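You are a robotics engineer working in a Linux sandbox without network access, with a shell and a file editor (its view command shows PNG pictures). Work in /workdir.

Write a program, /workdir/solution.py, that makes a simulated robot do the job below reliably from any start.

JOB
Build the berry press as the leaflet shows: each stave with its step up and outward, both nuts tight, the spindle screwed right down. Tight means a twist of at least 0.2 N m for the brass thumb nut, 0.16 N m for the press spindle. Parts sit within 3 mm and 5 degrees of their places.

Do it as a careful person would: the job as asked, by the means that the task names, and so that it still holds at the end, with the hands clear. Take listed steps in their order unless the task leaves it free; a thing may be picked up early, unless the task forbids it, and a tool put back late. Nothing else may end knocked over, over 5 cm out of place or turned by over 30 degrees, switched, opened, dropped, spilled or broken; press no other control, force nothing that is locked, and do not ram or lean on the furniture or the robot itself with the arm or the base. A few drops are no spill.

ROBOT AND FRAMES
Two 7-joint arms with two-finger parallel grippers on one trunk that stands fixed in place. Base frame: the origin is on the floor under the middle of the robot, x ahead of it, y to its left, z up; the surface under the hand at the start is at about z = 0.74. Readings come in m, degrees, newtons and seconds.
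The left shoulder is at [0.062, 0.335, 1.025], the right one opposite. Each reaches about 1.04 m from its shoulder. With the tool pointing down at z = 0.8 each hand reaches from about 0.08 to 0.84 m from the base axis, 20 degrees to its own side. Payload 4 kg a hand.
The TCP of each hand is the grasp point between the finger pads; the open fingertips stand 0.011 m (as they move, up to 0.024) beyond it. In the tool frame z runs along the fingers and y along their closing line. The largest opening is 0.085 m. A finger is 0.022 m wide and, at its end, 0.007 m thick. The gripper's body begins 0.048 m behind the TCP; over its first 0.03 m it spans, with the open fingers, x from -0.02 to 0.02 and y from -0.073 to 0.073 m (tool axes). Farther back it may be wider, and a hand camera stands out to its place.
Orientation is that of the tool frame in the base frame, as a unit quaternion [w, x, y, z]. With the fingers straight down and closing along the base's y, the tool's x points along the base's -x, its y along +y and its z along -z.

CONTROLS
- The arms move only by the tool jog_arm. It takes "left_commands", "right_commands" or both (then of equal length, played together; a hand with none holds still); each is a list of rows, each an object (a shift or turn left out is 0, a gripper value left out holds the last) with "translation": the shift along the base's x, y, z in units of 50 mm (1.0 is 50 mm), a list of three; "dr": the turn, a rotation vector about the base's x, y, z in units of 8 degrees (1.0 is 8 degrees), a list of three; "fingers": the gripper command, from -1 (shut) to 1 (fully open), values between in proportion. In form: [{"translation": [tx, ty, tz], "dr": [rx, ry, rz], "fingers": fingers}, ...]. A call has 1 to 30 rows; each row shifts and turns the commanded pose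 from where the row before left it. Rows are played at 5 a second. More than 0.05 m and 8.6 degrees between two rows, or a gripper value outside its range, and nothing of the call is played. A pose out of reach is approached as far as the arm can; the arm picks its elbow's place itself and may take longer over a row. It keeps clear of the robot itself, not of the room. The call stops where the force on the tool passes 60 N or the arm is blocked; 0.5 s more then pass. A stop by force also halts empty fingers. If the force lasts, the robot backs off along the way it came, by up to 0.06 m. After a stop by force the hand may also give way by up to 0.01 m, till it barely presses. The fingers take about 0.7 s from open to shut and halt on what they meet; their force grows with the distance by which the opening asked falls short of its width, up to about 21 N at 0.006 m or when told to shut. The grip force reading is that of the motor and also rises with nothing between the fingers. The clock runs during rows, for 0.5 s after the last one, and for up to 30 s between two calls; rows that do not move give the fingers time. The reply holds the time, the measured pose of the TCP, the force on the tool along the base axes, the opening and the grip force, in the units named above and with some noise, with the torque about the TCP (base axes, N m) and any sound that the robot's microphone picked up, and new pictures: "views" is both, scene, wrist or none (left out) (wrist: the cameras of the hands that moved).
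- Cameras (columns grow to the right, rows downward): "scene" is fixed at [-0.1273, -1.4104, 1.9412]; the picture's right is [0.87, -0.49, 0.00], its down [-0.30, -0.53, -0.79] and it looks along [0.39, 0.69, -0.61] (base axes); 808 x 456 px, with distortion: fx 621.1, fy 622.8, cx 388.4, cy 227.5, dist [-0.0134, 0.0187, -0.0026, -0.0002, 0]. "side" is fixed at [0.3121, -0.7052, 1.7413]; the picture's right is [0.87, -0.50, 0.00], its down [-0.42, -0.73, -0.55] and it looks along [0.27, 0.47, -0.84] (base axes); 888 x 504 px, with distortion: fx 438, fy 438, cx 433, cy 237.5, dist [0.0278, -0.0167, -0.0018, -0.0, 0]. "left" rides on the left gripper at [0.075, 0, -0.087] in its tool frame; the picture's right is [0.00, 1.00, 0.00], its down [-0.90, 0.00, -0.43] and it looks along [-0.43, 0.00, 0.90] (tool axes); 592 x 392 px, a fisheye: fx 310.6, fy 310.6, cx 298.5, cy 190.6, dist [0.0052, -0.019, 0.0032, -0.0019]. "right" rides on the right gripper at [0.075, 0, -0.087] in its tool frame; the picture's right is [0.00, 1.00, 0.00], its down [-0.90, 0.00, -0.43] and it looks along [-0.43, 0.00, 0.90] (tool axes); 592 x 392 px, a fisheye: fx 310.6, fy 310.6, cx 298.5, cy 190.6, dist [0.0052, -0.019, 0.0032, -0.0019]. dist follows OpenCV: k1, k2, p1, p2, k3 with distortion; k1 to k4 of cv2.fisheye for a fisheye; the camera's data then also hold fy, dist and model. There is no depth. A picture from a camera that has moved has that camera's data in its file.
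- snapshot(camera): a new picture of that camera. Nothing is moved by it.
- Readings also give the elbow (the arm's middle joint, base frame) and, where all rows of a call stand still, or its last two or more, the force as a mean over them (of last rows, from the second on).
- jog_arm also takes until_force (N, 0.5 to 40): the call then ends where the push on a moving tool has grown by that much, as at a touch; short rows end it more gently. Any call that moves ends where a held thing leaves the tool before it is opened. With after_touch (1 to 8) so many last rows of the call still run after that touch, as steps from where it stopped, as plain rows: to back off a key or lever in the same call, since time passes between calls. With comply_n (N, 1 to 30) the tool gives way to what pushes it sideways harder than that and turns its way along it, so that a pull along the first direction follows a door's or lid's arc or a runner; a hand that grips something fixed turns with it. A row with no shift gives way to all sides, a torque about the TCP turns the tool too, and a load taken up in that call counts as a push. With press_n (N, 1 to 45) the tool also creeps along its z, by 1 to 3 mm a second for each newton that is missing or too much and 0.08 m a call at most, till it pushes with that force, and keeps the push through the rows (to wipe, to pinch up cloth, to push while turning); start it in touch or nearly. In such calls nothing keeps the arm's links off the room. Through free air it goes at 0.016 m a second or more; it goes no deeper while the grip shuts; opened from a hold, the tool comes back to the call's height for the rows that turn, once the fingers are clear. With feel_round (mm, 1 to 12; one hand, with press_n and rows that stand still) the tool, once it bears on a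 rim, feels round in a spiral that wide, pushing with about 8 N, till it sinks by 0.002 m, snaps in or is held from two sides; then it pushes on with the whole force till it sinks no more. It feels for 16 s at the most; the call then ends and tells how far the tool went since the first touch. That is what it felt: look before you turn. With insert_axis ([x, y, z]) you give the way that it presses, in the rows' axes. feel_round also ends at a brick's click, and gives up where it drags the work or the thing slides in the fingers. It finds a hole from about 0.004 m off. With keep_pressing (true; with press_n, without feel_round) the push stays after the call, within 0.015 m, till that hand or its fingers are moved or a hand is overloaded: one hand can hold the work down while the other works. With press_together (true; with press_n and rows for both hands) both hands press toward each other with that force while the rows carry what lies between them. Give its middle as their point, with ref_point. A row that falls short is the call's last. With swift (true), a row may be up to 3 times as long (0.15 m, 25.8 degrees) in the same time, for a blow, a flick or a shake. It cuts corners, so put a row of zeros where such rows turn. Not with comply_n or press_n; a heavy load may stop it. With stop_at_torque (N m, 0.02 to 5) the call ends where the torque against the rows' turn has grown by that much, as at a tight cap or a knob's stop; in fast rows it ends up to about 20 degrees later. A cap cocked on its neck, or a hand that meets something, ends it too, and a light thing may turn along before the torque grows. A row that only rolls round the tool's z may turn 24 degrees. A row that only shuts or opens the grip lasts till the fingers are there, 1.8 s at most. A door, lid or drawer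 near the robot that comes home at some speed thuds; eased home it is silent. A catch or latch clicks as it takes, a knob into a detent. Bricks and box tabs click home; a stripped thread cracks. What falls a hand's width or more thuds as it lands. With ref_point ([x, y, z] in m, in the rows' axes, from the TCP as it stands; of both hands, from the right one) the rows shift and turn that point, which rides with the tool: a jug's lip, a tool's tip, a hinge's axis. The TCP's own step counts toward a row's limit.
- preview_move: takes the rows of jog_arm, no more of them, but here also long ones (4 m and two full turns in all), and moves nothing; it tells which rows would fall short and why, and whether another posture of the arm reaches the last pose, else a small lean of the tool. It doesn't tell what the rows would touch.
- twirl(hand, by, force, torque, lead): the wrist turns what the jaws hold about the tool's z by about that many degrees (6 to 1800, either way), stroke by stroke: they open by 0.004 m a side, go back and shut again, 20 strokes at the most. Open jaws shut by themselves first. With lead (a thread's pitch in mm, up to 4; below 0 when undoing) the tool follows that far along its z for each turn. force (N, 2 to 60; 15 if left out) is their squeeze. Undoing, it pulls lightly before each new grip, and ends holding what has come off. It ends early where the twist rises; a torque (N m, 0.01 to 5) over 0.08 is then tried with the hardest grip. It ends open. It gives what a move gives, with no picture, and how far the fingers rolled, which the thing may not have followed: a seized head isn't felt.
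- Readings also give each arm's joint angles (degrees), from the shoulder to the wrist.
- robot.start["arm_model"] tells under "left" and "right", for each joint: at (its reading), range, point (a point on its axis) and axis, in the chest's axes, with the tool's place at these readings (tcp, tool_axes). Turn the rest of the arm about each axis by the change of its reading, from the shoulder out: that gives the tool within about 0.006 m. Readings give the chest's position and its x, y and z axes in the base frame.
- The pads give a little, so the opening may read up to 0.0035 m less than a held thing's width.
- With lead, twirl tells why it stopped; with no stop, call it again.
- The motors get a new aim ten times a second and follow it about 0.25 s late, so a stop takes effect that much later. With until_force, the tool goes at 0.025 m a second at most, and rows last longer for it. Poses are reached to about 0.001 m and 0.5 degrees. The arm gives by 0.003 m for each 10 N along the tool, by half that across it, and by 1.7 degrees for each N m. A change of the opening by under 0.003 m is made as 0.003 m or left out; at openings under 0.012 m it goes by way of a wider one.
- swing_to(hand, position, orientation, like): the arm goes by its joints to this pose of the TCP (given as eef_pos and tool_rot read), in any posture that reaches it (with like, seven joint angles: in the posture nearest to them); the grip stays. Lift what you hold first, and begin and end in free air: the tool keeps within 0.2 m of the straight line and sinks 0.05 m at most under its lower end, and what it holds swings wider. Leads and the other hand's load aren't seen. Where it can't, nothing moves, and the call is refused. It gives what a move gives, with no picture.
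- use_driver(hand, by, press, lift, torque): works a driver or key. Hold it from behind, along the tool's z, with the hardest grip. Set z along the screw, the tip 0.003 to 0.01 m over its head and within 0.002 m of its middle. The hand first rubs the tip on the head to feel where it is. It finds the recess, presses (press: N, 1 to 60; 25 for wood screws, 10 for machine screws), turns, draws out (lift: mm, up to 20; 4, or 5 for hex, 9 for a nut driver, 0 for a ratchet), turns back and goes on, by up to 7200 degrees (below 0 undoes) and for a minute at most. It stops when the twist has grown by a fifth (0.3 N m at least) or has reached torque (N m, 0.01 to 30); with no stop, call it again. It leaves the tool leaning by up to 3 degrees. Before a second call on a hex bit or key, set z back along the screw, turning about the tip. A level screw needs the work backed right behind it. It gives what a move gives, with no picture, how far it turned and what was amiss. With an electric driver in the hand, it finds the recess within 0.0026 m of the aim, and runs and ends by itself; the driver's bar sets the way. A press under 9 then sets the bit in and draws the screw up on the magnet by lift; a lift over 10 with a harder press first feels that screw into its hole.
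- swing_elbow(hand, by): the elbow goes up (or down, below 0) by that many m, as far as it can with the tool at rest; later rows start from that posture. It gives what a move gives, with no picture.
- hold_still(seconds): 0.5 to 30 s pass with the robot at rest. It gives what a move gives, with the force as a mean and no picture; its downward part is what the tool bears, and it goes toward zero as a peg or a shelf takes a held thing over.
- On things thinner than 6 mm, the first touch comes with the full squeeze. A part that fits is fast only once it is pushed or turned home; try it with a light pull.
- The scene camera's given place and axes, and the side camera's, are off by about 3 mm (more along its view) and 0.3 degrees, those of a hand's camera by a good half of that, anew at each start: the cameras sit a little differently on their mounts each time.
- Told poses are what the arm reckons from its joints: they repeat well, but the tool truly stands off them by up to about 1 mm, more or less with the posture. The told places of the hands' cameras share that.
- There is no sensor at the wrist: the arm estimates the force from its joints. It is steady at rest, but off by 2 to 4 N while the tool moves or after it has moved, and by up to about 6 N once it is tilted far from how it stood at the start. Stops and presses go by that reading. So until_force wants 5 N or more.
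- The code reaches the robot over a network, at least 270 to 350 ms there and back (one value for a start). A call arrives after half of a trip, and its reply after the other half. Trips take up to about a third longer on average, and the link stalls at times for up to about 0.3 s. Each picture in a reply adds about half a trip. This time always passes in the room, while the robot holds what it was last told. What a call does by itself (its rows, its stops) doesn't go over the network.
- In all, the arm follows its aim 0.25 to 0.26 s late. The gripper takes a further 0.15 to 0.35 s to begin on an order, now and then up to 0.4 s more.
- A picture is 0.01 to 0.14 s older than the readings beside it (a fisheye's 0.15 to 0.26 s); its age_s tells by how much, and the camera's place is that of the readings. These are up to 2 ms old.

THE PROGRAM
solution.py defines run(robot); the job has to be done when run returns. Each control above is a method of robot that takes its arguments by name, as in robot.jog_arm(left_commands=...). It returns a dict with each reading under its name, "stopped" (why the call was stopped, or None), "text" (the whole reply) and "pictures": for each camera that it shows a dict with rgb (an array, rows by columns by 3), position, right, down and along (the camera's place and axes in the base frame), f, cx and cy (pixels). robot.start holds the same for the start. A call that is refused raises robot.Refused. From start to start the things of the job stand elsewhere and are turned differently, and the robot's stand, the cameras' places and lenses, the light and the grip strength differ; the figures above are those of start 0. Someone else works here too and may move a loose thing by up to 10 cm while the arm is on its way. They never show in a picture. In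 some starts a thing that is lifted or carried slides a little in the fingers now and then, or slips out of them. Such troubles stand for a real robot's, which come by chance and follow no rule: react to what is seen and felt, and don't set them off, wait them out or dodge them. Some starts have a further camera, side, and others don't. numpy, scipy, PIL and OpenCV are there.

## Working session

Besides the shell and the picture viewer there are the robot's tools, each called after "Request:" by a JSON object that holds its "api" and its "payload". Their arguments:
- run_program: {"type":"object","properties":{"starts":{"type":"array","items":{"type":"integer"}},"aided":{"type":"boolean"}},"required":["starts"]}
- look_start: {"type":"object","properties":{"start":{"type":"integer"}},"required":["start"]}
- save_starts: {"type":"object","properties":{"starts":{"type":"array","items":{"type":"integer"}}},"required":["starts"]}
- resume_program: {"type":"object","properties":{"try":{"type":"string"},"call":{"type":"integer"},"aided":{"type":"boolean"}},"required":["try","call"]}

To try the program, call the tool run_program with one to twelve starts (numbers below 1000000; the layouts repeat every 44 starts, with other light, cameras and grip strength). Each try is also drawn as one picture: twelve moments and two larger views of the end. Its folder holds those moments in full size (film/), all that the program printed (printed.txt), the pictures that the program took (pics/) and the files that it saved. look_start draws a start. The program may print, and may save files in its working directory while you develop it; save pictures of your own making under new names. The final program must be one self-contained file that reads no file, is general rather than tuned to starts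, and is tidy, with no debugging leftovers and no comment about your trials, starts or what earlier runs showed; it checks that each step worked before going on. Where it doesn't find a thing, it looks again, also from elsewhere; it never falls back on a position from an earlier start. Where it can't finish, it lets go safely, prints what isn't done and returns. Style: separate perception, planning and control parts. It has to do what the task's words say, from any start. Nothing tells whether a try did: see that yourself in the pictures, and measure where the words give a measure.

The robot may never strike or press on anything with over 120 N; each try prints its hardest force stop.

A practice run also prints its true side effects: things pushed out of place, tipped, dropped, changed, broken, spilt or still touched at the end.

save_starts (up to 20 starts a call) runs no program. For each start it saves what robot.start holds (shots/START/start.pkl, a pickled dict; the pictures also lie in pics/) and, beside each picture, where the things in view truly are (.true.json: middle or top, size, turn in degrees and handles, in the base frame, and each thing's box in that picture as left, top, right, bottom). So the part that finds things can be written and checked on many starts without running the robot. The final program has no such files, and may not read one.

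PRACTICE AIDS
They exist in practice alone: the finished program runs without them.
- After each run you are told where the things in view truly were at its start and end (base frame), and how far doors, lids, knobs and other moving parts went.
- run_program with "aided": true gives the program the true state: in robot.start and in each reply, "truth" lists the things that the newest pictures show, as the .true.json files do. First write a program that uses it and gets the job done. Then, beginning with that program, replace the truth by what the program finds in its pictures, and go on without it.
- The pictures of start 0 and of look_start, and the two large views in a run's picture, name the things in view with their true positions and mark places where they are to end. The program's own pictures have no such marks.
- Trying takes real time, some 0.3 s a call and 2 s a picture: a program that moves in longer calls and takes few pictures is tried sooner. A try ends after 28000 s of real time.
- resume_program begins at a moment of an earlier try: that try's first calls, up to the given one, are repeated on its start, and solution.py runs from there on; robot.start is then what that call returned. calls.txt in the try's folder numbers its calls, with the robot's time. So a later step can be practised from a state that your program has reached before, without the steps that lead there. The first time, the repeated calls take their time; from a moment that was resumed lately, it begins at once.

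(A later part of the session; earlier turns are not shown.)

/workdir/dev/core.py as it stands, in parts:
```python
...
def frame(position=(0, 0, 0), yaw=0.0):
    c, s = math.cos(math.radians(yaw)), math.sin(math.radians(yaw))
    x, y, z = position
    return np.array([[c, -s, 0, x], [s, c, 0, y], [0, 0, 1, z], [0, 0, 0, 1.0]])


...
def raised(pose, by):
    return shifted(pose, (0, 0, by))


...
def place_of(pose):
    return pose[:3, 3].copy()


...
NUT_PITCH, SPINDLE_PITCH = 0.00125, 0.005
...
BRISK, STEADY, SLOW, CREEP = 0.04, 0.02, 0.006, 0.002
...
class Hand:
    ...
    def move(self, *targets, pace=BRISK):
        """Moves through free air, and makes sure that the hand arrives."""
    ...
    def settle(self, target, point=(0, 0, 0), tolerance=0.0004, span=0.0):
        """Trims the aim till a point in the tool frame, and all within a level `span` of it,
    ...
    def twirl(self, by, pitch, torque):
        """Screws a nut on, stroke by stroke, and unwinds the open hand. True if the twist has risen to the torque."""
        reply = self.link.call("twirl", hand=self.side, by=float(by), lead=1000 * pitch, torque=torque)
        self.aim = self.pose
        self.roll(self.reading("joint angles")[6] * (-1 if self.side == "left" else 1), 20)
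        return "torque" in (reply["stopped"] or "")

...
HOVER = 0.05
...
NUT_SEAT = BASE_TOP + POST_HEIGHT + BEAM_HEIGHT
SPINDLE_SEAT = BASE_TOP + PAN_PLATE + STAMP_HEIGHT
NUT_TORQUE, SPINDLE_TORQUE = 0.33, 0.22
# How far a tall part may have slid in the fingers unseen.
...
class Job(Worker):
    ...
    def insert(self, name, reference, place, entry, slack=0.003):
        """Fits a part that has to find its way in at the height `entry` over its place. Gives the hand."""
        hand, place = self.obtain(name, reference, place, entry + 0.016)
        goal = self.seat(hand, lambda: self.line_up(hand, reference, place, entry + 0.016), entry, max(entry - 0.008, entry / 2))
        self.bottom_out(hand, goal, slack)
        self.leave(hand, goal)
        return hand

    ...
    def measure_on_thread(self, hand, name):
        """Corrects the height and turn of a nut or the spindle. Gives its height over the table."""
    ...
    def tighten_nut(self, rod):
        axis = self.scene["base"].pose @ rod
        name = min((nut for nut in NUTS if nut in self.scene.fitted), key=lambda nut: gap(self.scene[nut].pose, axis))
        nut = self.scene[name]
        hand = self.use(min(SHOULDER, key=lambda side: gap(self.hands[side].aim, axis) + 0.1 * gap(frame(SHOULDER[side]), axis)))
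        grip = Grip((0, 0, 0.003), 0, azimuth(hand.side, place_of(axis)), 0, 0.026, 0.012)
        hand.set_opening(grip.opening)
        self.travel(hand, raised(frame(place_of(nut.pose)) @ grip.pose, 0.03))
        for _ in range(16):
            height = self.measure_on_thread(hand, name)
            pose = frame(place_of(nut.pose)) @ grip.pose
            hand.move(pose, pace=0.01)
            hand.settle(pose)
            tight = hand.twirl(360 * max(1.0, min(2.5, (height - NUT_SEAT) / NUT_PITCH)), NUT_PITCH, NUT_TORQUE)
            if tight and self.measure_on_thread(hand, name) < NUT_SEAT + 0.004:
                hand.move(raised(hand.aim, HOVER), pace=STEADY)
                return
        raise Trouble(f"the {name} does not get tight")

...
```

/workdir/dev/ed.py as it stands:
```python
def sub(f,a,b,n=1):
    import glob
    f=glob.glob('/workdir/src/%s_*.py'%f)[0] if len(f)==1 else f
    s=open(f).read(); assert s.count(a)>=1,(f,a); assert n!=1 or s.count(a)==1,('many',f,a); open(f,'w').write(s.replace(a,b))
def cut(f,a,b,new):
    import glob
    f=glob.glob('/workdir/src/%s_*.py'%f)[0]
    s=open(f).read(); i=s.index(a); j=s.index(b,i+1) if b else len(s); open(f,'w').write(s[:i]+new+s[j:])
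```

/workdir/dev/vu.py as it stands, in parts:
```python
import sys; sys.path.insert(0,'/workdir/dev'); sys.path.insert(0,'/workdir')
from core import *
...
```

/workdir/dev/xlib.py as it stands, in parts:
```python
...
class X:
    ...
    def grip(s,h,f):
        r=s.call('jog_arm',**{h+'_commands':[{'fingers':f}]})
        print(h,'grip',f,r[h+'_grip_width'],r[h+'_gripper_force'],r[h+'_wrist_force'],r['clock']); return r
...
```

```bash
cd /workdir; cat src/f_control.py; cat dev/h/full.py; cat dev/h/common.py
```

```text
# =====================================================================================
# Control
# =====================================================================================

ROW_SHIFT, ROW_TURN, MAX_ROWS = 0.05, 8.0, 30
BRISK, STEADY, SLOW, CREEP = 0.04, 0.02, 0.006, 0.002


def quaternion(pose):
    x, y, z, w = Rotation.from_matrix(pose[:3, :3]).as_quat()
    return [float(w), float(x), float(y), float(z)]


def rows_along(start, poses):
    """Rows through the poses and the pose where they end. The robot reads three decimals,
    so each row makes up for the rounding of the one before."""
    rows, now = [], start
    for pose in poses:
        shift = np.round((pose[:3, 3] - now[:3, 3]) / ROW_SHIFT, 3)
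        turn = np.round(rotation_between(now, pose) / ROW_TURN, 3)
        rows.append({"translation": shift.tolist(), "dr": turn.tolist()})
        now = frame(now[:3, 3] + shift * ROW_SHIFT) @ turned(turn * ROW_TURN) @ frame(-now[:3, 3]) @ now
    return rows, now


def finger_row(opening):
    return {"fingers": float(np.clip(2 * opening / MAX_OPENING - 1, -1, 1))}


class Link:
    """The robot and its latest readings."""

    def __init__(self, robot):
        self.robot, self.readings = robot, robot.start

    def call(self, control, **arguments):
        try:
            reply = getattr(self.robot, control)(**arguments)
        except self.robot.Refused as refusal:
            raise Trouble(f"{control} was refused: {refusal}") from None
        if "left_eef_pos" in reply:
            self.readings = reply
        return reply


class Hand:
    """One arm with its gripper and camera.

    `aim` is the pose that it was last told; `load` is the thing that it holds, in the tool frame.
    """

    def __init__(self, link, side):
        self.link, self.side = link, side
        self.aim = self.pose
        self.mount = np.eye(4)
        self.load, self.load_name, self.grip = None, None, None

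    def reading(self, name):
        return self.link.readings[f"{self.side}_{name}"]

    @property
    def pose(self):
        w, x, y, z = self.reading("tool_rot")
        pose = frame(self.reading("eef_pos"))
        pose[:3, :3] = Rotation.from_quat([x, y, z, w]).as_matrix()
        return pose

    @property
    def opening(self):
        return self.reading("grip_width")

    @property
    def body(self):
        """The gripper with its load, in the tool frame."""
        return joined(gripper(np.eye(4), self.opening), *([self.load] if self.load else []))

    @property
    def carried(self):
        """The load where it is in the room."""
        return self.load.at(self.pose @ self.load.pose)

    def pose_for(self, goal):
        """The tool's pose that brings the load to this goal."""
        return goal @ inverse(self.load.pose)

    def spans(self, width):
        """Whether the shut fingers have something of this width between them."""
        return max(0.0012, width - 0.004) < self.opening < width + 0.003

    @property
    def empty(self):
        """Whether the shut fingers have met each other."""
        return self.opening < 0.0012

    @property
    def twisted(self):
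        """Whether the shoulder has flipped over, as it can when the upper arm passes through the vertical."""
        return self.reading("joint angles")[1] < min(0.0, easy_joints(self.side, self.pose)[1]) - 20

    def play(self, rows, **options):
        return self.link.call("jog_arm", **{f"{self.side}_commands": rows}, **options)

    def follow(self, poses, **options):
        """Goes through the poses, one row each. Gives the reason if the arm stopped early."""
        for first in range(0, len(poses), MAX_ROWS):
            rows, end = rows_along(self.aim, poses[first:first + MAX_ROWS])
            reply = self.play(rows, **options)
            self.aim = self.pose if reply["stopped"] or "press_n" in options else end
            if reply["stopped"]:
                return reply["stopped"]
        return None

    def go(self, *targets, pace=BRISK, **options):
        """Moves in straight lines from target to target."""
        poses, start = [], self.aim
        for target in targets:
            poses += line_between(self.side, start, target, pace)
            start = target
        return self.follow(poses, **options)

    def move(self, *targets, pace=BRISK):
        """Moves through free air, and makes sure that the hand arrives."""
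        for _ in range(2):
            start = self.aim
            stopped = self.go(*targets, pace=pace)
            if stopped:
                raise Trouble(f"the {self.side} hand {stopped}")
            miss = place_of(self.pose) - place_of(self.aim)
            if np.linalg.norm(miss) < 0.0035 and np.linalg.norm(rotation_between(self.pose, self.aim)) < 2:
                self.aim = shifted(self.aim, miss * 0.5 * (gap(start, self.aim) > 0.1))
                return
            self.aim, targets = self.pose, targets[-1:]
        raise Trouble(f"the {self.side} hand falls short of its aim")

    def settle(self, target, point=(0, 0, 0), tolerance=0.0004, span=0.0):
        """Trims the aim till a point in the tool frame, and all within a level `span` of it,
        is at the place that it has at `target`."""
        for _ in range(4):
            here = apply(self.pose, point)
            miss, turn = here - apply(target, point), rotation_between(target, self.pose)[2] * (span > 0)
            if np.linalg.norm(miss * (1, 1, 0.4)) + span * abs(math.radians(turn)) < tolerance:
                return
            self.go(frame(here - miss * (0.9, 0.9, 0.6), -0.9 * turn) @ frame(-here) @ self.aim)

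    def touch(self, way, force=6.0, pace=CREEP):
        """Shifts the hand by `way` or till it meets something. True if it did.
        The felt force can jump as the arm sets off, so a stop right there is tried once more."""
        start, origin, along = self.aim, self.pose, unit(np.asarray(way, float))
        for _ in range(2):
            stopped = self.go(shifted(start, way), pace=pace, until_force=force)
            if stopped and "row's line" in stopped:
                self.aim = shifted(start, along * (along @ (place_of(self.pose) - place_of(start))))
            if not stopped or gap(origin, self.pose) > 0.001:
                break
        return bool(stopped)

    def swing(self, target):
        """Takes the arm to the target in a posture with the elbow up and the wrist unwound."""
        self.link.call("swing_to", hand=self.side, position=place_of(target).tolist(),
                       orientation=quaternion(target), like=easy_joints(self.side, target))
        self.aim = target

    def roll(self, by, pace, pitch=0.0, **options):
        """Rolls the tool clockwise, following a thread of this pitch. Gives the reason if it stopped early."""
        angles = np.linspace(0, by, math.ceil(abs(by) / pace) + 1)[1:]
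        return self.follow([self.aim @ frame((0, 0, pitch * angle / 360), angle) for angle in angles], **options)

    def twirl(self, by, pitch, torque):
        """Screws a nut on, stroke by stroke, and unwinds the open hand. True if the twist has risen to the torque."""
        reply = self.link.call("twirl", hand=self.side, by=float(by), lead=1000 * pitch, torque=torque)
        self.aim = self.pose
        self.roll(self.reading("joint angles")[6] * (-1 if self.side == "left" else 1), 20)
        return "torque" in (reply["stopped"] or "")

    def twist(self):
        """The torque about the vertical that the tool feels at rest."""
        return self.rest(4)[f"{self.side}_ft_torque"][2]

    def rest(self, rows=2, **options):
        return self.play([{}] * rows, **options)

    def set_opening(self, opening):
        self.play([finger_row(opening)])

    def look(self):
        reply = self.rest(views="wrist")
        return View(reply["pictures"][self.side], place_of(self.pose), self.opening, self.mount)
import traceback
RESUME=None; LAST=99; FIRST=[0]
fit_pose=_fit
def _wrap(name):
    f=globals()[name]
    def g(thing,views,*a,**k):
        r=f(thing,views,*a,**k); log(name,thing.kind,len(views),dps(thing.pose,r.pose),'%.2f'%r.support,r.count,'<'+sys._getframe(1).f_code.co_name); return r
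    globals()[name]=g
import sys
for _n_ in ('locate','locate_held','locate_on_axis','locate_hanging'): _wrap(_n_)
_pr=presence
def presence(t,*a):
    r=_pr(t,*a); log('presence',t.kind,'%.2f'%r); return r
_cal=calibrate_mount
def calibrate_mount(*a):
    m,p=_cal(*a); log('mount',dps(np.eye(4),m),ps(p)); return m,p
_take=Worker.close_on
_lr=locate_rack
def locate_rack(rack,views):
    log('rack',len(views),['%.2f'%fit_outline(filled_rack(rack.pose@frame(yaw=t),STAVE_FACES),views,ON_TABLE,(),None,NEAR).support for t in (0,180)]); r=_lr(rack,views); log('rack',dps(rack.pose,r.pose)); return r
_se=Hand.settle
def settle(self,target,point=(0,0,0),*a,**k):
    c=CALLS[0]; a0=self.aim; m0=apply(self.pose,point)-apply(target,point); _se(self,target,point,*a,**k)
    log('settle',CALLS[0]-c,np.round(1000*m0,1),np.round(1000*(apply(self.pose,point)-apply(target,point)),1),np.round(1000*(apply(self.aim,point)-apply(a0,point)),1))
Hand.settle=settle
def close_on(self,hand,name,grip):
    log('grip',name,hand.side,'miss',np.round(1000*(place_of(hand.pose)-place_of(self.scene[name].pose@grip.pose)),1),ps(hand.aim),'lean%.0f'%(180-tilt_of(hand.aim))); _take(self,hand,name,grip); log('opening',hand.opening)
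Worker.close_on=close_on
_tw=Hand.twirl
def twirl(self,by,*a):
    r=_tw(self,by,*a); log('twirl',round(by),r,{k:v for k,v in brief(self.link.readings).items()}); return r
Hand.twirl=twirl
_ts=Hand.twist
def twist(self):
    r=_ts(self); log('twist',r); return r
Hand.twist=twist
_up=Scene.update
def update(self,survey):
    old={n:t.pose for n,t in self.things.items()}; _up(self,survey)
    log('survey',' '.join('%s%s'%(n,ps(t.pose)) for n,t in self.things.items() if (n not in old and 'stave' not in n) or (n in old and gap(old[n],t.pose)>0.001)),'MISSING',[n for n in LOOSE if n not in self.things])
Scene.update=update
_ti=Trouble.__init__
def _init(self,*a):
    Exception.__init__(self,*a)
    if sys._getframe(2).f_code.co_name!='low_route': log('TROUBLE',*a,'<',' '.join(f.name for f in traceback.extract_stack()[-6:-1]))
    if 'falls short' in a[0]:
        h=sys._getframe(1).f_locals['self']; log('SHORT',ps(h.pose),'want',ps(sys._getframe(1).f_locals['targets'][-1]),h.reading('joint angles'),np.round(easy_joints(h.side,h.pose)),repr(h.link.readings['text'][:300]))
Trouble.__init__=_init
_pe=Job.persist
def persist(self,step):
    global ATTEMPTS
    ATTEMPTS=globals().get('TRIES',8); return _pe(self,step)
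Job.persist=persist
_ji=Job.__init__
def _jinit(self,robot):
    _ji(self,robot); JOB[0]=self
    if RESUME:
        restore(self,*RESUME)
        if RESUME[1][0]!='r': FIRST[0]=int(RESUME[1])+1
        else:
            for l in open('/workdir/runs/%s/log.txt'%RESUME[0]):
                if '== step' in l: FIRST[0]=int(l.split()[3])
                if 'saved %s '%RESUME[1] in l: break
Job.__init__=_jinit
_steps=Job.steps
def _mk(job,k,title,step):
    def go():
        log('== step',k,title)
        try: step()
        except Trouble: raise
        except Exception: log('TROUBLE EXC',traceback.format_exc()[-900:]); raise
        truths(job); save(job,str(k))
    return go
def _jsteps(self):
    return [(t,_mk(self,k,t,s)) for k,(t,s) in enumerate(_steps(self)) if (not RESUME or k>=FIRST[0]) and k<=LAST]
Job.steps=_jsteps

def truths(job):
    if 'truth' not in job.link.robot.start: return
    T=job.link.call('snapshot',camera='scene').get('truth',[])
    log('TRUTH',[(t['name'],t.get('centre'),t.get('yaw'),t.get('tilt')) for t in T])
_hf=Hunt.find
def hfind(self):
    t0=time.time(); r=_hf(self); log('hunt',self.kind,len(self.views),'NONE' if r is None else ps(r.pose)+' mid '+str(np.round(middle_of(r),3)),'%.0fs'%(time.time()-t0)); return r
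Hunt.find=hfind
_pm=plan_move
def plan_move(thing,*a):
    r=_pm(thing,*a); log('plan_move',thing.kind,ps(thing.pose),'->',r and (r[0],ps(r[2]))); return r
_pd=plan_drag
def plan_drag(thing,*a):
    r=_pd(thing,*a); log('plan_drag',r[0],ps(r[1]),np.round(r[2],3)); return r
_sv=Worker.survey
def survey(self):
    _sv(self)
    if self.surveys>1: truths(self); save(self,'r%d'%self.surveys)
Worker.survey=survey

_sw=Hand.swing
def swing(self,target):
    log('swing',self.side,self.twisted,self.reading('joint angles')); return _sw(self,target)
Hand.swing=swing
_tv=Worker.travel
def travel(self,hand,target):
    was=hand.twisted; a=hand.pose; _tv(self,hand,target)
    if hand.twisted: log('TWISTED',was,hand.side,bool(hand.load),ps(a),ps(hand.pose),hand.reading('joint angles'))
Worker.travel=travel
_cu=Worker.clear_hands
def clear_hands(self):
    try: _cu(self)
    except Trouble: raise
    except Exception: log('TROUBLE EXC',traceback.format_exc()[-900:]); raise
Worker.clear_hands=clear_hands
_sv2=Worker.survey
def survey(self):
    try: _sv2(self)
    except Trouble: raise
    except Exception: log('TROUBLE EXC',traceback.format_exc()[-900:]); raise
Worker.survey=survey
import time,os
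def tb(link,*names):
    r=link.call('snapshot',camera='scene')
    print([(t['centre'],t['yaw'],t['tilt']) for t in r.get('truth',[]) if any(n in t['name'] for n in names)])
def view_pose(point,yaw,h,back=0.03):
    return tool_pose(np.array([point[0],point[1],h])-back*heading(yaw),yaw)
CALLS=[0]; JOB=[None]; LOG=open('log.txt','w'); T0=time.time()
def log(*a): print('[%d]'%CALLS[0],*a,file=LOG,flush=True)
def say(*a): print('[%d]'%CALLS[0],*a); log(*a)
_call=Link.call
def call(self,control,**k):
    CALLS[0]+=1
    r=_call(self,control,**k)
    if r.get('stopped') and 'as much as was asked' not in r['stopped']: log('STOP',control,r['stopped'])
    if r.get('sound') or 'sound' in r['text'] or 'heard' in r['text']: log('SOUND',[l for l in r['text'].split('\n') if 'sound' in l or 'heard' in l])
    return r
Link.call=call
_look=Hand.look
def look(self):
    v=_look(self); j=JOB[0]; _n[0]=CALLS[0]-1
    keep(v,self.side[0],(j.scene.others()+[h.carried if h is not self else h.load.at(v.tool@h.load.pose) for h in j.hands.values() if h.load]) if j else [])
    return v
Hand.look=look
_fit=fit_pose
def fit_pose(thing,views,*a,**k):
    f=_fit(thing,views,*a,**k); log('fit',thing.kind,dps(thing.pose,f.pose),'%.2f'%f.support,f.count); return f
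Hand.force=property(lambda self: np.array(self.reading('wrist_force')))
_touch=Hand.touch
def touch(self,way,*a,**k):
    z=self.pose[2,3]; r=_touch(self,way,*a,**k); log('touch',np.round(np.array(way)*1000,1),r,'went %.1f'%(1000*(self.pose[2,3]-z)),ps(self.carried.pose) if self.load else ps(self.pose),self.force); return r
Hand.touch=touch
def save(job,tag):
    d=dict(calls=CALLS[0],things={n:(t.kind,t.pose) for n,t in job.scene.things.items()},
           hands={s:dict(aim=h.aim,mount=h.mount,load=h.load and (h.load.kind,h.load.pose),name=h.load_name,grip=h.grip and h.grip.__dict__) for s,h in job.hands.items()},
           scene={k:v for k,v in job.scene.__dict__.items() if k!='things'},
           job={k:v for k,v in job.__dict__.items() if k not in('link','hands','scene')})
    pickle.dump(d,open('s_%s.pkl'%tag,'wb')); log('saved',tag,'clock',job.link.readings['clock'],'real %.0f'%(time.time()-T0))
def restore(job,run,tag):
    import glob
    d=pickle.load(open('/workdir/runs/%s/s_%s.pkl'%(run,tag),'rb')); CALLS[0]=d['calls']; JOB[0]=job
    job.scene.things={n:Thing(k,p) for n,(k,p) in d['things'].items()}; job.scene.__dict__.update(d['scene']); job.__dict__.update(d['job'])
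    for s,e in d['hands'].items():
        h=job.hands[s]; h.aim,h.mount,h.load_name=e['aim'],e['mount'],e['name']; h.load=e['load'] and Thing(*e['load'])
        if e['grip']: h.grip=Grip.__new__(Grip); h.grip.__dict__.update(e['grip'])
def held_fit(job,hand,free=(0.002,0.002,0.002,3,3,3),z=0.012):
    v=hand.look()
    t=hand.load.at(v.tool@hand.load.pose)
    f=fit_outline(t,[v],free,job.scene.others(),CONTRAST.get(t.kind),(8,4,3,2),v.tool@frame((0,0,z)))
    return v,f
def txt(r): say(r['text'][:r['text'].find('clock')] if 'clock' in r['text'] else r['text'], r.get('stopped'))
def brief(r): return {k:v for k,v in r.items() if k not in('text','pictures','truth') and not k.startswith(('left','right','chest'))}
def nutz(hand,base,y,guess):
    v=hand.look()
    n=Thing('nut',base.pose@frame((0,y,ROD_TOP+guess)),[Tube(0.0128,(0.001,0.0135),'brass')])
    f=fit_outline(n,[v],(0.0003,0.0003,0.006,0,0,0),(),None,(8,5,3,2)); z=f.pose[2,3]-TABLE_Z-ROD_TOP; say('nut z %.1f %.2f'%(z*1000,f.support)); return z
def spfit(job,hands,guess,free=(0.001,0.001,0.005,2,2,8)):
    vs=[h.look() for h in hands]
    f=fit_outline(Thing('spindle',guess),vs,free,job.scene.others('spindle'),None,(10,6,4,3,2)); say('spindle',ps(f.pose),'%.2f'%f.support); return f.pose
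```

```bash
cd /workdir; grep -h "VERIFY\|TWIRLTEXT" runs/072_start104/log.txt runs/072_start112/log.txt | cut -c1-420
```

```text
[783] TWIRLTEXT the twist at the wrist rose to the torque asked fo | fingers rolled: 56.0 / strokes: 2 / stopped: the twist at the wrist rose to the torque asked for
[856] TWIRLTEXT the twist at the wrist rose to the torque asked fo | fingers rolled: 21.0 / strokes: 2 / stopped: the twist at the wrist rose to the torque asked for
[1032] VERIFY roll 0 stopped in row 2 (left hand): the torque grew by the amount asked; the commanded pose is now the measured one 0.7 [-0.06, -0.08, 0.01]
[1036] VERIFY free [-0.12, -0.12, -0.13]
[1043] TWIRLTEXT the twist at the wrist rose to the torque asked fo | fingers rolled: 1.0 / strokes: 2 / stopped: the twist at the wrist rose to the torque asked for
[1043] VERIFY fwd 0 0.25 the twist at the wrist rose to the torque asked fo | fingers rolled: 1.0 / strokes: 2 / stopped: the twist at the wrist rose to the torque asked for
[1048] TWIRLTEXT the twist at the wrist rose to the torque asked fo | fingers rolled: -11.0 / strokes: 2 / stopped: the twist at the wrist rose to the torque asked for
[1048] VERIFY undo 0 0.15 the twist at the wrist rose to the torque asked fo | fingers rolled: -11.0 / strokes: 2 / stopped: the twist at the wrist rose to the torque asked for 0.038
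[1056] TWIRLTEXT the twist at the wrist rose to the torque asked fo | fingers rolled: -11.0 / strokes: 2 / stopped: the twist at the wrist rose to the torque asked for
[1056] VERIFY undo 0 0.22 the twist at the wrist rose to the torque asked fo | fingers rolled: -11.0 / strokes: 2 / stopped: the twist at the wrist rose to the torque asked for 0.038
[1064] VERIFY undo 0 0.3  | fingers rolled: -60.0 / strokes: 1 0.0387
[1076] TWIRLTEXT the twist at the wrist rose to the torque asked fo | fingers rolled: -12.0 / strokes: 2 / stopped: the twist at the wrist rose to the torque asked for
[1076] VERIFY undo 1 0.15 the twist at the wrist rose to the torque asked fo | fingers rolled: -12.0 / strokes: 2 / stopped: the twist at the wrist rose to the torque asked for 0.038
[1084] TWIRLTEXT the twist at the wrist rose to the torque asked fo | fingers rolled: -11.0 / strokes: 2 / stopped: the twist at the wrist rose to the torque asked for
[1084] VERIFY undo 1 0.22 the twist at the wrist rose to the torque asked fo | fingers rolled: -11.0 / strokes: 2 / stopped: the twist at the wrist rose to the torque asked for 0.038
[1092] VERIFY undo 1 0.3  | fingers rolled: -60.0 / strokes: 1 0.0387
[1060] TWIRLTEXT the twist at the wrist rose to the torque asked fo | fingers rolled: 71.0 / strokes: 3 / stopped: the twist at the wrist rose to the torque asked for
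[1222] TWIRLTEXT the twist at the wrist rose to the torque asked fo | fingers rolled: 106.0 / strokes: 3 / stopped: the twist at the wrist rose to the torque asked for
[1422] VERIFY roll 0 stopped in row 9 (left hand): the torque grew by the amount asked; the commanded pose is now the measured one 15.3 [0.36, 0.09, 0.41]
[1426] VERIFY free [0.18, 0.16, 0.17]
[1429] TWIRLTEXT the twist at the wrist rose to the torque asked fo | fingers rolled: 1.0 / strokes: 2 / stopped: the twist at the wrist rose to the torque asked for
[1429] VERIFY fwd 0 0.25 the twist at the wrist rose to the torque asked fo | fingers rolled: 1.0 / strokes: 2 / stopped: the twist at the wrist rose to the torque asked for
[1433] TWIRLTEXT the twist at the wrist rose to the torque asked fo | fingers rolled: 0.0 / strokes: 2 / stopped: the twist at the wrist rose to the torque asked for
[1433] VERIFY undo 0 0.15 the twist at the wrist rose to the torque asked fo | fingers rolled: 0.0 / strokes: 2 / stopped: the twist at the wrist rose to the torque asked for 0.0384
[1440] TWIRLTEXT the twist at the wrist rose to the torque asked fo | fingers rolled: 0.0 / strokes: 2 / stopped: the twist at the wrist rose to the torque asked for
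[1440] VERIFY undo 0 0.22 the twist at the wrist rose to the torque asked fo | fingers rolled: 0.0 / strokes: 2 / stopped: the twist at the wrist rose to the torque asked for 0.0384
[1444] TWIRLTEXT the twist at the wrist rose to the torque asked fo | fingers rolled: 0.0 / strokes: 2 / stopped: the twist at the wrist rose to the torque asked for
[1444] VERIFY undo 0 0.3 the twist at the wrist rose to the torque asked fo | fingers rolled: 0.0 / strokes: 2 / stopped: the twist at the wrist rose to the torque asked for 0.0384
[1448] VERIFY undo 0 0.4  | fingers rolled: -60.0 / strokes: 1 0.038
[1462] TWIRLTEXT the twist at the wrist rose to the torque asked fo | fingers rolled: -15.0 / strokes: 2 / stopped: the twist at the wrist rose to the torque asked for
[1462] VERIFY undo 1 0.15 the twist at the wrist rose to the torque asked fo | fingers rolled: -15.0 / strokes: 2 / stopped: the twist at the wrist rose to the torque asked for 0.0388
[1468] TWIRLTEXT the twist at the wrist rose to the torque asked fo | fingers rolled: -1.0 / strokes: 2 / stopped: the twist at the wrist rose to the torque asked for
[1468] VERIFY undo 1 0.22 the twist at the wrist rose to the torque asked fo | fingers rolled: -1.0 / strokes: 2 / stopped: the twist at the wrist rose to the torque asked for 0.0384
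[1472] TWIRLTEXT the twist at the wrist rose to the torque asked fo | fingers rolled: -17.0 / strokes: 2 / stopped: the twist at the wrist rose to the torque asked for
[1472] VERIFY undo 1 0.3 the twist at the wrist rose to the torque asked fo | fingers rolled: -17.0 / strokes: 2 / stopped: the twist at the wrist rose to the torque asked for 0.0392
[1476] VERIFY undo 1 0.4  | fingers rolled: -60.0 / strokes: 1 0.0388
```

```bash
cd /workdir; ls runs | grep 028; grep -i -h "twirl\|twist\|rolled" runs/028*/printed.txt | cut -c1-400 | head -20; for s in 103 104 105 106 107 112 114; do echo == $s; grep -h "VERIFY\|TWIRLTEXT" runs/072_start$s/log.txt | grep -v "VERIFY free" | sed 's/the twist at the wrist rose to the torque asked fo[r]*//g' | cut -c1-100 | head -4; done
```

```text
028_start5
[499] 0.3 {'stopped': 'the twist at the wrist rose to the torque asked for', 'clock': 1151.1, 'fingers rolled': 2.0, 'strokes': 2}
[501] 0.4 {'stopped': 'the twist at the wrist rose to the torque asked for', 'clock': 1164.9, 'fingers rolled': 1.0, 'strokes': 2}
[503] 0.6 {'stopped': None, 'clock': 1182.4, 'fingers rolled': 90.0, 'strokes': 3}
== 103
== 104
[783] TWIRLTEXT  | fingers rolled: 56.0 / strokes: 2 / stopped: 
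[856] TWIRLTEXT  | fingers rolled: 21.0 / strokes: 2 / stopped: 
[1032] VERIFY roll 0 stopped in row 2 (left hand): the torque grew by the amount asked; the commande
[1043] TWIRLTEXT  | fingers rolled: 1.0 / strokes: 2 / stopped: 
== 105
[723] TWIRLTEXT  | fingers rolled: 21.0 / strokes: 2 / stopped: 
[816] TWIRLTEXT  | fingers rolled: 111.0 / strokes: 3 / stopped: 
[1006] VERIFY roll 0 stopped in row 4 (left hand): the torque grew by the amount asked; the commande
[1017] TWIRLTEXT  | fingers rolled: 2.0 / strokes: 2 / stopped: 
== 106
[803] TWIRLTEXT  | fingers rolled: 11.0 / strokes: 2 / stopped: 
[861] TWIRLTEXT  | fingers rolled: 143.0 / strokes: 4 / stopped: 
[1042] VERIFY roll 0 stopped in row 9 (right hand): the torque grew by the amount asked; the command
[1051] TWIRLTEXT  | fingers rolled: 1.0 / strokes: 2 / stopped: 
== 107
[1085] TWIRLTEXT  | fingers rolled: 11.0 / strokes: 2 / stopped: 
[1136] TWIRLTEXT  | fingers rolled: 315.0 / strokes: 4 / stopped: 
[1299] VERIFY roll 0 stopped in row 12 (right hand): the torque grew by the amount asked; the comman
[1306] TWIRLTEXT  | fingers rolled: 18.0 / strokes: 2 / stopped: 
== 112
[1060] TWIRLTEXT  | fingers rolled: 71.0 / strokes: 3 / stopped: 
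[1222] TWIRLTEXT  | fingers rolled: 106.0 / strokes: 3 / stopped: 
[1422] VERIFY roll 0 stopped in row 9 (left hand): the torque grew by the amount asked; the commande
[1429] TWIRLTEXT  | fingers rolled: 1.0 / strokes: 2 / stopped: 
== 114
[1071] TWIRLTEXT  | fingers rolled: 11.0 / strokes: 2 / stopped: 
[1205] TWIRLTEXT  | fingers rolled: 48.0 / strokes: 2 / stopped: 
[1374] VERIFY roll 0 stopped in row 10 (right hand): the torque grew by the amount asked; the comman
[1381] TWIRLTEXT  | fingers rolled: 8.0 / strokes: 2 / stopped: 
```

```bash
cd /workdir; cat src/g_skills.py
```

```text
PARK = {"left": tool_pose((0.24, 0.5, 1.08), 45), "right": tool_pose((0.24, -0.5, 1.08), -45)}
HOVER = 0.05
SEARCH = np.vstack([[(0, 0, 0)] * 2, ring(1, 0, 4), ring(1.5, 0, 4, 45), ring(2.2, 0, 8)])


class Worker:
    """The two hands' skills: getting about, looking, taking, seating and letting go."""

    def __init__(self, robot):
        self.link = Link(robot)
        self.hands = {side: Hand(self.link, side) for side in SHOULDER}
        self.scene = Scene()
        self.surveys, self.tried_grips = 0, []

    # ---- Getting about

    def partner(self, hand):
        return self.hands["left" if hand.side == "right" else "right"]

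    def surroundings(self, hand):
        other = self.partner(hand)
        return np.vstack([self.scene.obstacles(), other.body.at(other.pose).surface(0.012)])

    def travel(self, hand, target):
        """Takes a hand along a free way. A twisted arm is first set right where it parks."""
        if hand.twisted and not hand.load and target is not PARK[hand.side]:
            self.park(hand)
        hand.move(*(load_route if hand.load else route)(hand.side, hand.aim, target, hand.body, self.surroundings(hand)))

    def adjust(self, hand, opening):
        """Opens or shuts the empty fingers, higher up if they would meet something here."""
        swept = joined(*(gripper(np.eye(4), width) for width in np.linspace(hand.opening, opening, 5)))
        points = self.surroundings(hand)
        rise = next((z for z in steps(0, 0.2, 0.02) if clearance(swept, raised(hand.aim, z), points) > 0.004), 0)
        if rise:
            self.travel(hand, eased(hand.side, raised(hand.aim, rise)))
        hand.set_opening(opening)

    def park(self, hand):
        if gap(hand.aim, PARK[hand.side]) > 0.02:
            self.travel(hand, PARK[hand.side])
        strayed = wrap(np.subtract(hand.reading("joint angles"), easy_joints(hand.side, hand.aim)))
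        if hand.twisted or np.abs(strayed).max() > 50:
            hand.swing(PARK[hand.side])

    def use(self, side):
        """This hand, with the other one out of its way."""
        hand = self.hands[side]
        self.park(self.partner(hand))
        return hand

    def swing_clear(self, hand):
        """Parks a hand without a planned way: straight up, then by its joints."""
        hand.aim = hand.pose
        hand.go(within_reach(hand.side, raised(hand.aim, max(0.0, PARK[hand.side][2, 3] - hand.aim[2, 3]))), pace=STEADY)
        hand.swing(PARK[hand.side])

    def withdraw(self, hand):
        """Lifts a hand out of wherever it was stopped, and puts away what it still holds."""
        points = self.scene.obstacles()
        hand.aim = hand.pose
        rise = next((z for z in steps(0, 0.24, 0.02) if clearance(hand.body, raised(hand.aim, z), points) > 0.025), 0.1)
        stuck = hand.touch(rise * UP, 14, SLOW)
        hand.aim = hand.pose
        if hand.empty:
            hand.load = None
        if hand.load and stuck:
            self.let_go(hand, draw=HOVER)
        elif hand.load:
            self.put_away(hand)
        try:
            self.park(hand)
        except Trouble:
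            self.swing_clear(hand)

    def clear_hands(self):
        """Leaves both hands empty and parked."""
        for hand in sorted(self.hands.values(), key=lambda hand: hand.load is not None):
            self.withdraw(hand)

    # ---- Looking

    def survey(self):
        """Looks over the whole table with both hands, each time from other places."""
        views = []
        for side in SHOULDER:
            hand = self.use(side)
            hand.set_opening(MAX_OPENING)
            for pose in lookouts(side, self.surveys):
                if clearance(hand.body, pose, self.scene.obstacles()) > 0.021:
                    self.travel(hand, pose)
                    views.append(hand.look())
        self.surveys += 1
        self.scene.update(Survey(views))
        for name in LOOSE:
            if self.surveys > 1 and name not in self.scene.things and kind_of(name) in COLOURS:
                self.track_down(name, views)

    def track_down(self, name, views):
        """Searches for a part that has fallen, with close views of where it seems to be or else of the press."""
        looked = []
        while True:
            found = Hunt(views, kind_of(name), self.scene.others(name), self.scene.table).find() if views else self.scene[name]
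            self.scene.things.pop(name, None)
            if found is not None:
                self.scene.things[name] = found
            point = apply(self.scene["base"].pose, (0, 0, 0.05)) if found is None else middle_of(found)
            if len(looked) == 3 or any(np.linalg.norm(point - other) < 0.05 for other in looked):
                return
            looked.append(point)
            views = views + self.look_about(point)

    def look_about(self, point):
        """Close views of a point from both sides and from beyond."""
        hand = self.use(min(SHOULDER, key=lambda side: gap(frame(SHOULDER[side]), frame(point))))
        views = []
        for offset in ((0, 0.11, 0), (0.08, 0, 0), (0, -0.11, 0)):
            with contextlib.suppress(NoWay):
                views += self.look_round(hand, apply(frame(point, azimuth(hand.side, point)), offset), 0.22, (0,))
        return views

    def look_round(self, hand, point, distance=0.25, turns=(-45, 45)):
        """Views of a point with the empty hand turned these ways."""
        self.adjust(hand, MAX_OPENING)
        views = []
        for turn in turns:
            self.travel(hand, choose_viewpoint(hand.side, point, turn, distance, hand.body, self.surroundings(hand)))
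            views.append(hand.look())
        return views

    def calibrate(self, hand):
        """Finds how the hand's camera sits on its mount, from the holes of the empty pan."""
        pan = self.scene["pan"]
        views = self.look_round(hand, apply(pan.pose, (0, 0, PAN_PLATE)), turns=(-85, 0, 85))
        hand.mount, pan.pose = calibrate_mount(views, pan, self.scene.others("pan"))

    def measure(self, name, views):
        """Corrects a thing's pose in the scene from close views."""
        held = [hand.carried for hand in self.hands.values() if hand.load]
        fit = locate(self.scene[name], views, self.scene.others(name) + held)
        if not fit.good(0.4):
            raise Trouble(f"the {name} is not seen where it was")
        self.scene.put(name, fit.pose)

    def measure_load(self, hand, views):
        """Corrects how the load sits in the fingers; the first view is the hand's own."""
        if hand.empty:
            raise Trouble(f"the {hand.load_name} has slipped out of the fingers")
        tool = views[0].tool
        fit = locate_held(hand.load.at(tool @ hand.load.pose), views, self.scene.others())
        if fit.count >= 12 and fit.support < 0.25:
            raise Trouble(f"the {hand.load_name} is not seen in the fingers")
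        if fit.good(0.4):
            hand.load.pose = inverse(tool) @ fit.pose
        if gap(hand.load.pose, inverse(hand.grip.pose)) > 0.02:
            raise Trouble(f"the {hand.load_name} has slid far in the fingers")

    # ---- Taking and letting go

    def reach_for(self, hand, name, grip, look=True):
        """Brings the open fingers round a thing, as a rule after a close look at it."""
        thing = self.scene[name]
        self.adjust(hand, grip.opening)
        self.travel(hand, within_reach(hand.side, backed(thing.pose @ grip.pose, HOVER)))
        if look:
            self.measure(name, [hand.look()])
        pose = thing.pose @ grip.pose
        near = backed(pose, 0.022)
        hand.move(near)
        hand.settle(near)
        if hand.touch(0.022 * pose[:3, 2], 10, SLOW) and (place_of(pose) - place_of(hand.pose)) @ pose[:3, 2] > 0.003:
            hand.move(backed(hand.aim, HOVER), pace=STEADY)
            raise Trouble(f"the fingers met something on the way to the {name}")

    def close_on(self, hand, name, grip):
        hand.set_opening(0)
        if not hand.spans(grip.width):
            hand.set_opening(grip.opening)
            hand.move(backed(hand.aim, HOVER), pace=STEADY)
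            raise Trouble(f"the fingers did not get hold of the {name}")
        thing, self.scene.handled = self.scene.things.pop(name), name
        miss = inverse(hand.pose) @ thing.pose @ grip.pose
        held = frame((miss[0, 3], 0, miss[2, 3])) @ inverse(grip.pose)
        hand.load, hand.load_name, hand.grip = thing.at(held), name, grip

    def take(self, hand, name, grip):
        """Grips a thing, lifts it, sees how it sits in the fingers, and puts it back if it sits badly.
        If this is not the first try, a mishap even before the grip calls for a close search."""
        thing, in_rack = self.scene[name], name in self.scene.riders("rack")
        if self.tried_grips:
            self.scene.handled = name
        self.tried_grips.append((hand.side, thing.pose @ grip.pose))
        self.reach_for(hand, name, grip)
        self.close_on(hand, name, grip)
        hand.move(raised(hand.aim, 0.03), pace=0.01)
        try:
            if not in_rack:
                self.measure_load(hand, [hand.look()])
        except Trouble:
            if not hand.empty:
                hand.touch(-0.03 * UP, pace=SLOW)
                self.let_go(hand, thing.pose, HOVER)
            raise

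    def let_go(self, hand, pose=None, draw=0.035):
        """Opens and draws back. The scene gets the load at `pose`, else where the hand had it."""
        thing = hand.carried if pose is None else hand.load.at(pose)
        self.scene.things[hand.load_name], hand.load = thing, None
        hand.set_opening(hand.grip.loose)
        if draw:
            hand.move(backed(hand.aim, draw), pace=0.01)

    def set_down(self, hand, spot):
        """Puts the load on the table at this pose."""
        self.travel(hand, raised(hand.pose_for(spot), 0.035))
        self.measure_load(hand, [hand.look()])
        hand.move(raised(hand.pose_for(spot), 0.015), pace=STEADY)
        hand.touch(-0.025 * UP, pace=SLOW)
        self.let_go(hand, spot, HOVER)

    def set_aside(self, name, kept_clear=np.zeros((0, 3))):
        """Moves a part to a handy, free place on the table, and stands it up if it lies."""
        for _ in range(3):
            plan = plan_move(self.scene[name], self.scene.obstacles(name), kept_clear, self.scene.table, self.tried_grips)
            if plan:
                break
            self.drag_clear(name)
        else:
            raise Trouble(f"no hand can move the {name}")
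        side, grip, spot = plan
        hand, usual = self.use(side), tilt_of(REST_POSES[kind_of(name)][0])
        upset = any(abs(tilt_of(pose) - usual) > 5 for pose in (self.scene[name].pose, spot))
        self.take(hand, name, grip)
        self.set_down(hand, spot)
        if upset:
            self.track_down(name, [])
        else:
            self.scene.handled = None

    def drag_clear(self, name):
        """Draws a part that cannot be gripped where it lies toward more room, with the shut fingers pressed on it."""
        side, pose, shift = plan_drag(self.scene[name], self.scene.obstacles(name), self.scene.table)
        hand = self.use(side)
        self.adjust(hand, 0)
        self.travel(hand, backed(pose, 0.03))
        if hand.touch(0.045 * pose[:3, 2], 6, SLOW):
            hand.go(shifted(hand.aim, shift), pace=0.004, press_n=6)
            self.scene.put(name, shifted(self.scene[name].pose, shift))
        hand.move(backed(hand.aim, HOVER), pace=0.01)
        self.scene.handled = name
        self.track_down(name, [])

    def slide(self, hand, name, grip, goal):
        """Grips a part and slides it the little way to its goal."""
        self.reach_for(hand, name, grip, look=False)
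        hand.set_opening(0)
        if hand.spans(grip.width):
            target = raised(goal @ grip.pose, hand.pose[2, 3] - (goal @ grip.pose)[2, 3])
            hand.go(goal @ inverse(self.scene[name].pose) @ hand.aim, pace=CREEP)
            hand.settle(target, place_of(inverse(grip.pose)), span=SLOT_RADIUS * (name == "pan"))
            self.scene.put(name, goal)
        hand.set_opening(grip.opening)
        hand.move(backed(hand.aim, HOVER), pace=0.01)

    def put_away(self, hand):
        """Sets the load down on a free place by feel, however it may sit in the fingers by now."""
        spot = plan_put_away(hand.side, hand.load, hand.grip, self.scene.obstacles(), self.scene.table)
        self.travel(hand, within_reach(hand.side, raised(hand.pose_for(spot), 0.12)))
        with contextlib.suppress(Trouble):
            self.measure_load(hand, [hand.look()])
        hand.go(raised(hand.pose_for(spot), 0.06), pace=SLOW, until_force=8)
        hand.touch(-0.07 * UP, pace=SLOW)
        self.let_go(hand, spot, HOVER)

    def seat(self, hand, line_up, entry, enough, step=0.001):
        """Lowers the load into a close fit, trying round about where it catches.

        `line_up()` looks and gives the load's goal. It can first catch at the height `entry`
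        over that goal, and is taken to be in once it is less than `enough` over it.
        """
        for attempt, offset in enumerate(SEARCH):
            if attempt in (0, 1, 6, 10):
                goal = line_up()
            hover = raised(hand.pose_for(shifted(goal, offset * step)), entry + 0.003)
            hand.move(raised(hover, 0.003), hover, pace=0.01)
            hand.settle(hover, place_of(hand.load.pose))
            hand.touch(-(entry + 0.003 - enough + 0.004) * UP)
            if hand.carried.pose[2, 3] - goal[2, 3] < enough:
                return goal
            hand.move(raised(hand.aim, hover[2, 3] + 0.003 - hand.aim[2, 3]), pace=SLOW)
        raise Trouble(f"the {hand.load_name} does not go into its place")

    def bottom_out(self, hand, goal, slack=0.003):
        """Lowers the seated load till it rests, which has to be within `slack` of its goal."""
        for push in range(8):
            before = hand.carried.pose[2, 3] - goal[2, 3]
            hand.touch(-(before + 0.006) * UP, min(8 + 2.5 * push, 14), CREEP if push else SLOW)
            over = hand.carried.pose[2, 3] - goal[2, 3]
            if over < 0.003 or (push >= 2 and before - over < 0.001):
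                break
        if over > slack:
            self.measure_load(hand, [hand.look()])
        if hand.carried.pose[2, 3] - goal[2, 3] > slack:
            raise Trouble(f"the {hand.load_name} does not go all the way down")

    def rub_on(self, hand, point):
        """Presses lightly on a point with the shut fingers and moves them in small circles."""
        self.adjust(hand, 0)
        above = backed(tool_pose(point, azimuth(hand.side, point)), fingertip(0) + 0.025)
        self.travel(hand, above)
        if hand.touch(-0.03 * UP, 10, SLOW):
            hand.follow([shifted(hand.aim, offset) for offset in (*ring(0.002, 0, 8), *ring(0.003, 0, 8), (0, 0, 0))], press_n=7)
        hand.move(above, pace=STEADY)

    # ---- Both hands together

    def carry(self, grips, poses, **options):
        """Both hands take the base through these poses. Gives the reason if they stopped early."""
        for first in range(0, len(poses), MAX_ROWS):
            plans = {side: rows_along(self.hands[side].aim, [pose @ grip for pose in poses[first:first + MAX_ROWS]])
                     for side, grip in grips.items()}
            stopped = self.link.call("jog_arm", **{f"{side}_commands": plans[side][0] for side in plans}, **options)["stopped"]
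            for side, hand in self.hands.items():
                hand.aim = hand.pose if stopped else plans[side][1]
            if stopped:
                return stopped
        return None

    def set_both(self, opening):
        self.link.call("jog_arm", **{f"{side}_commands": [finger_row(opening)] for side in SHOULDER})

    def carry_base(self, site):
        """Lifts the base by its two rods and sets it down at the site."""
        base = self.scene["base"]
        grips = plan_carry(base, site, self.scene.obstacles("base"))
        self.use("left")
        for side, grip in grips.items():
            self.reach_for(self.hands[side], "base", grip, look=side == "left")
        start = base.pose
        holds = {side: inverse(start) @ hand.aim for side, hand in self.hands.items()}
        count = max(2, math.ceil(gap(start, site) / 0.008), math.ceil(abs(wrap(yaw_of(site) - yaw_of(start))) / 3))
        way = ([raised(start, z) for z in steps(0, CARRY_HEIGHT, 0.006)]
               + [raised(blend(start, site, share), CARRY_HEIGHT) for share in np.linspace(0, 1, count + 1)]
               + [raised(site, z) for z in steps(0.012, CARRY_HEIGHT, 0.006)[::-1]])
        self.set_both(0)
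        stopped = "did not get hold of its rods"
        if all(hand.spans(0.008) for hand in self.hands.values()):
            stopped = self.carry(holds, way)
            now = self.hands["left"].aim @ inverse(holds["left"])
            self.carry(holds, [raised(now, -z) for z in steps(0, now[2, 3] - TABLE_Z + 0.003, 0.002)], until_force=10)
        now = self.hands["left"].pose @ inverse(holds["left"])
        self.scene.put("base", frame((*now[:2, 3], TABLE_Z), yaw_of(now)))
        self.set_both(grips["left"].opening)
        for hand in self.hands.values():
            hand.move(backed(hand.aim, 0.06), pace=STEADY)
        self.clear_hands()
        if stopped:
            raise Trouble(f"the hands with the base {stopped}")
```

```bash
cd /workdir; cat > /tmp/ed1.py <<'EOF'
import sys; sys.path.insert(0,'/workdir/dev')
from ed import *
sub('h','''NUT_TORQUE, SPINDLE_TORQUE = 0.33, 0.22''','''# The felt twist is rough, so each is well above what is asked.
NUT_TORQUE, NUT_LAST_TORQUE, SPINDLE_TORQUE = 0.3, 0.5, 0.22''')
sub('h','''        for _ in range(16):
            height = self.measure_on_thread(hand, name)
            pose = frame(place_of(nut.pose)) @ grip.pose
            hand.move(pose, pace=0.01)
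            hand.settle(pose)
            tight = hand.twirl(360 * max(1.0, min(2.5, (height - NUT_SEAT) / NUT_PITCH)), NUT_PITCH, NUT_TORQUE)
            if tight and self.measure_on_thread(hand, name) < NUT_SEAT + 0.004:
                hand.move(raised(hand.aim, HOVER), pace=STEADY)
                return
''','''        tight = False
        for _ in range(16):
            way = self.measure_on_thread(hand, name) - NUT_SEAT
            pose = frame(place_of(nut.pose)) @ grip.pose
            hand.move(pose, pace=0.01)
            hand.settle(pose)
            if tight and way < 0.004:
                hand.twirl(60, NUT_PITCH, NUT_LAST_TORQUE)
                hand.move(raised(hand.aim, HOVER), pace=STEADY)
                return
            tight = hand.twirl(360 * np.clip(way / NUT_PITCH, 1, 2.5), NUT_PITCH, NUT_TORQUE)
''')
EOF
python3 /tmp/ed1.py
for d in runs/06[3568]_* runs/07[01]_*; do n=$(grep -c "left the tool\|slipped out" $d/log.txt); if [ $n -gt 0 ]; then echo "$d: $(awk '/== step/{st=$4} /\] grip /{g=$3; gc=$1} /STOP.*left the tool|TROUBLE.*slipped out/{printf "%s(%s->%s) ", g, gc, $1}' $d/log.txt)"; fi; done
```

```text
runs/063_start22: beam([674]->[678]) beam([756]->[761]) beam([756]->[761]) beam([810]->[813]) beam([810]->[813]) 
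runs/063_start24: pan([118]->[122]) 
runs/063_start29: beam([107]->[109]) stave([471]->[474]) beam([887]->[889]) 
runs/065_start55: stave([226]->[228]) 
runs/066_start44: stave([272]->[275]) 
runs/066_start46: post([480]->[484]) beam([563]->[567]) 
runs/066_start48: beam([71]->[73]) beam([71]->[74]) 
runs/066_start49: nut([582]->[586]) 
runs/066_start52: nut([560]->[563]) nut([560]->[563]) nut([608]->[610]) 
runs/066_start56: beam([103]->[107]) 
runs/068_start63: pan([136]->[140]) pan([179]->[183]) 
runs/068_start64: hoop([384]->[388]) spindle([786]->[789]) spindle([786]->[789]) 
runs/068_start66: post([126]->[148]) 
runs/068_start71: post([86]->[114]) post([560]->[564]) beam([801]->[805]) 
runs/068_start72: pan([158]->[160]) hoop([484]->[486]) 
runs/070_start63: stave([293]->[296]) 
runs/070_start71: hoop([438]->[442]) 
runs/071_start89: beam([627]->[631]) 
runs/071_start93: pan([125]->[129]) 
runs/071_start98: stamp([488]->[492]) 
runs/071_start99: post([643]->[647]) post([692]->[696]) 
```

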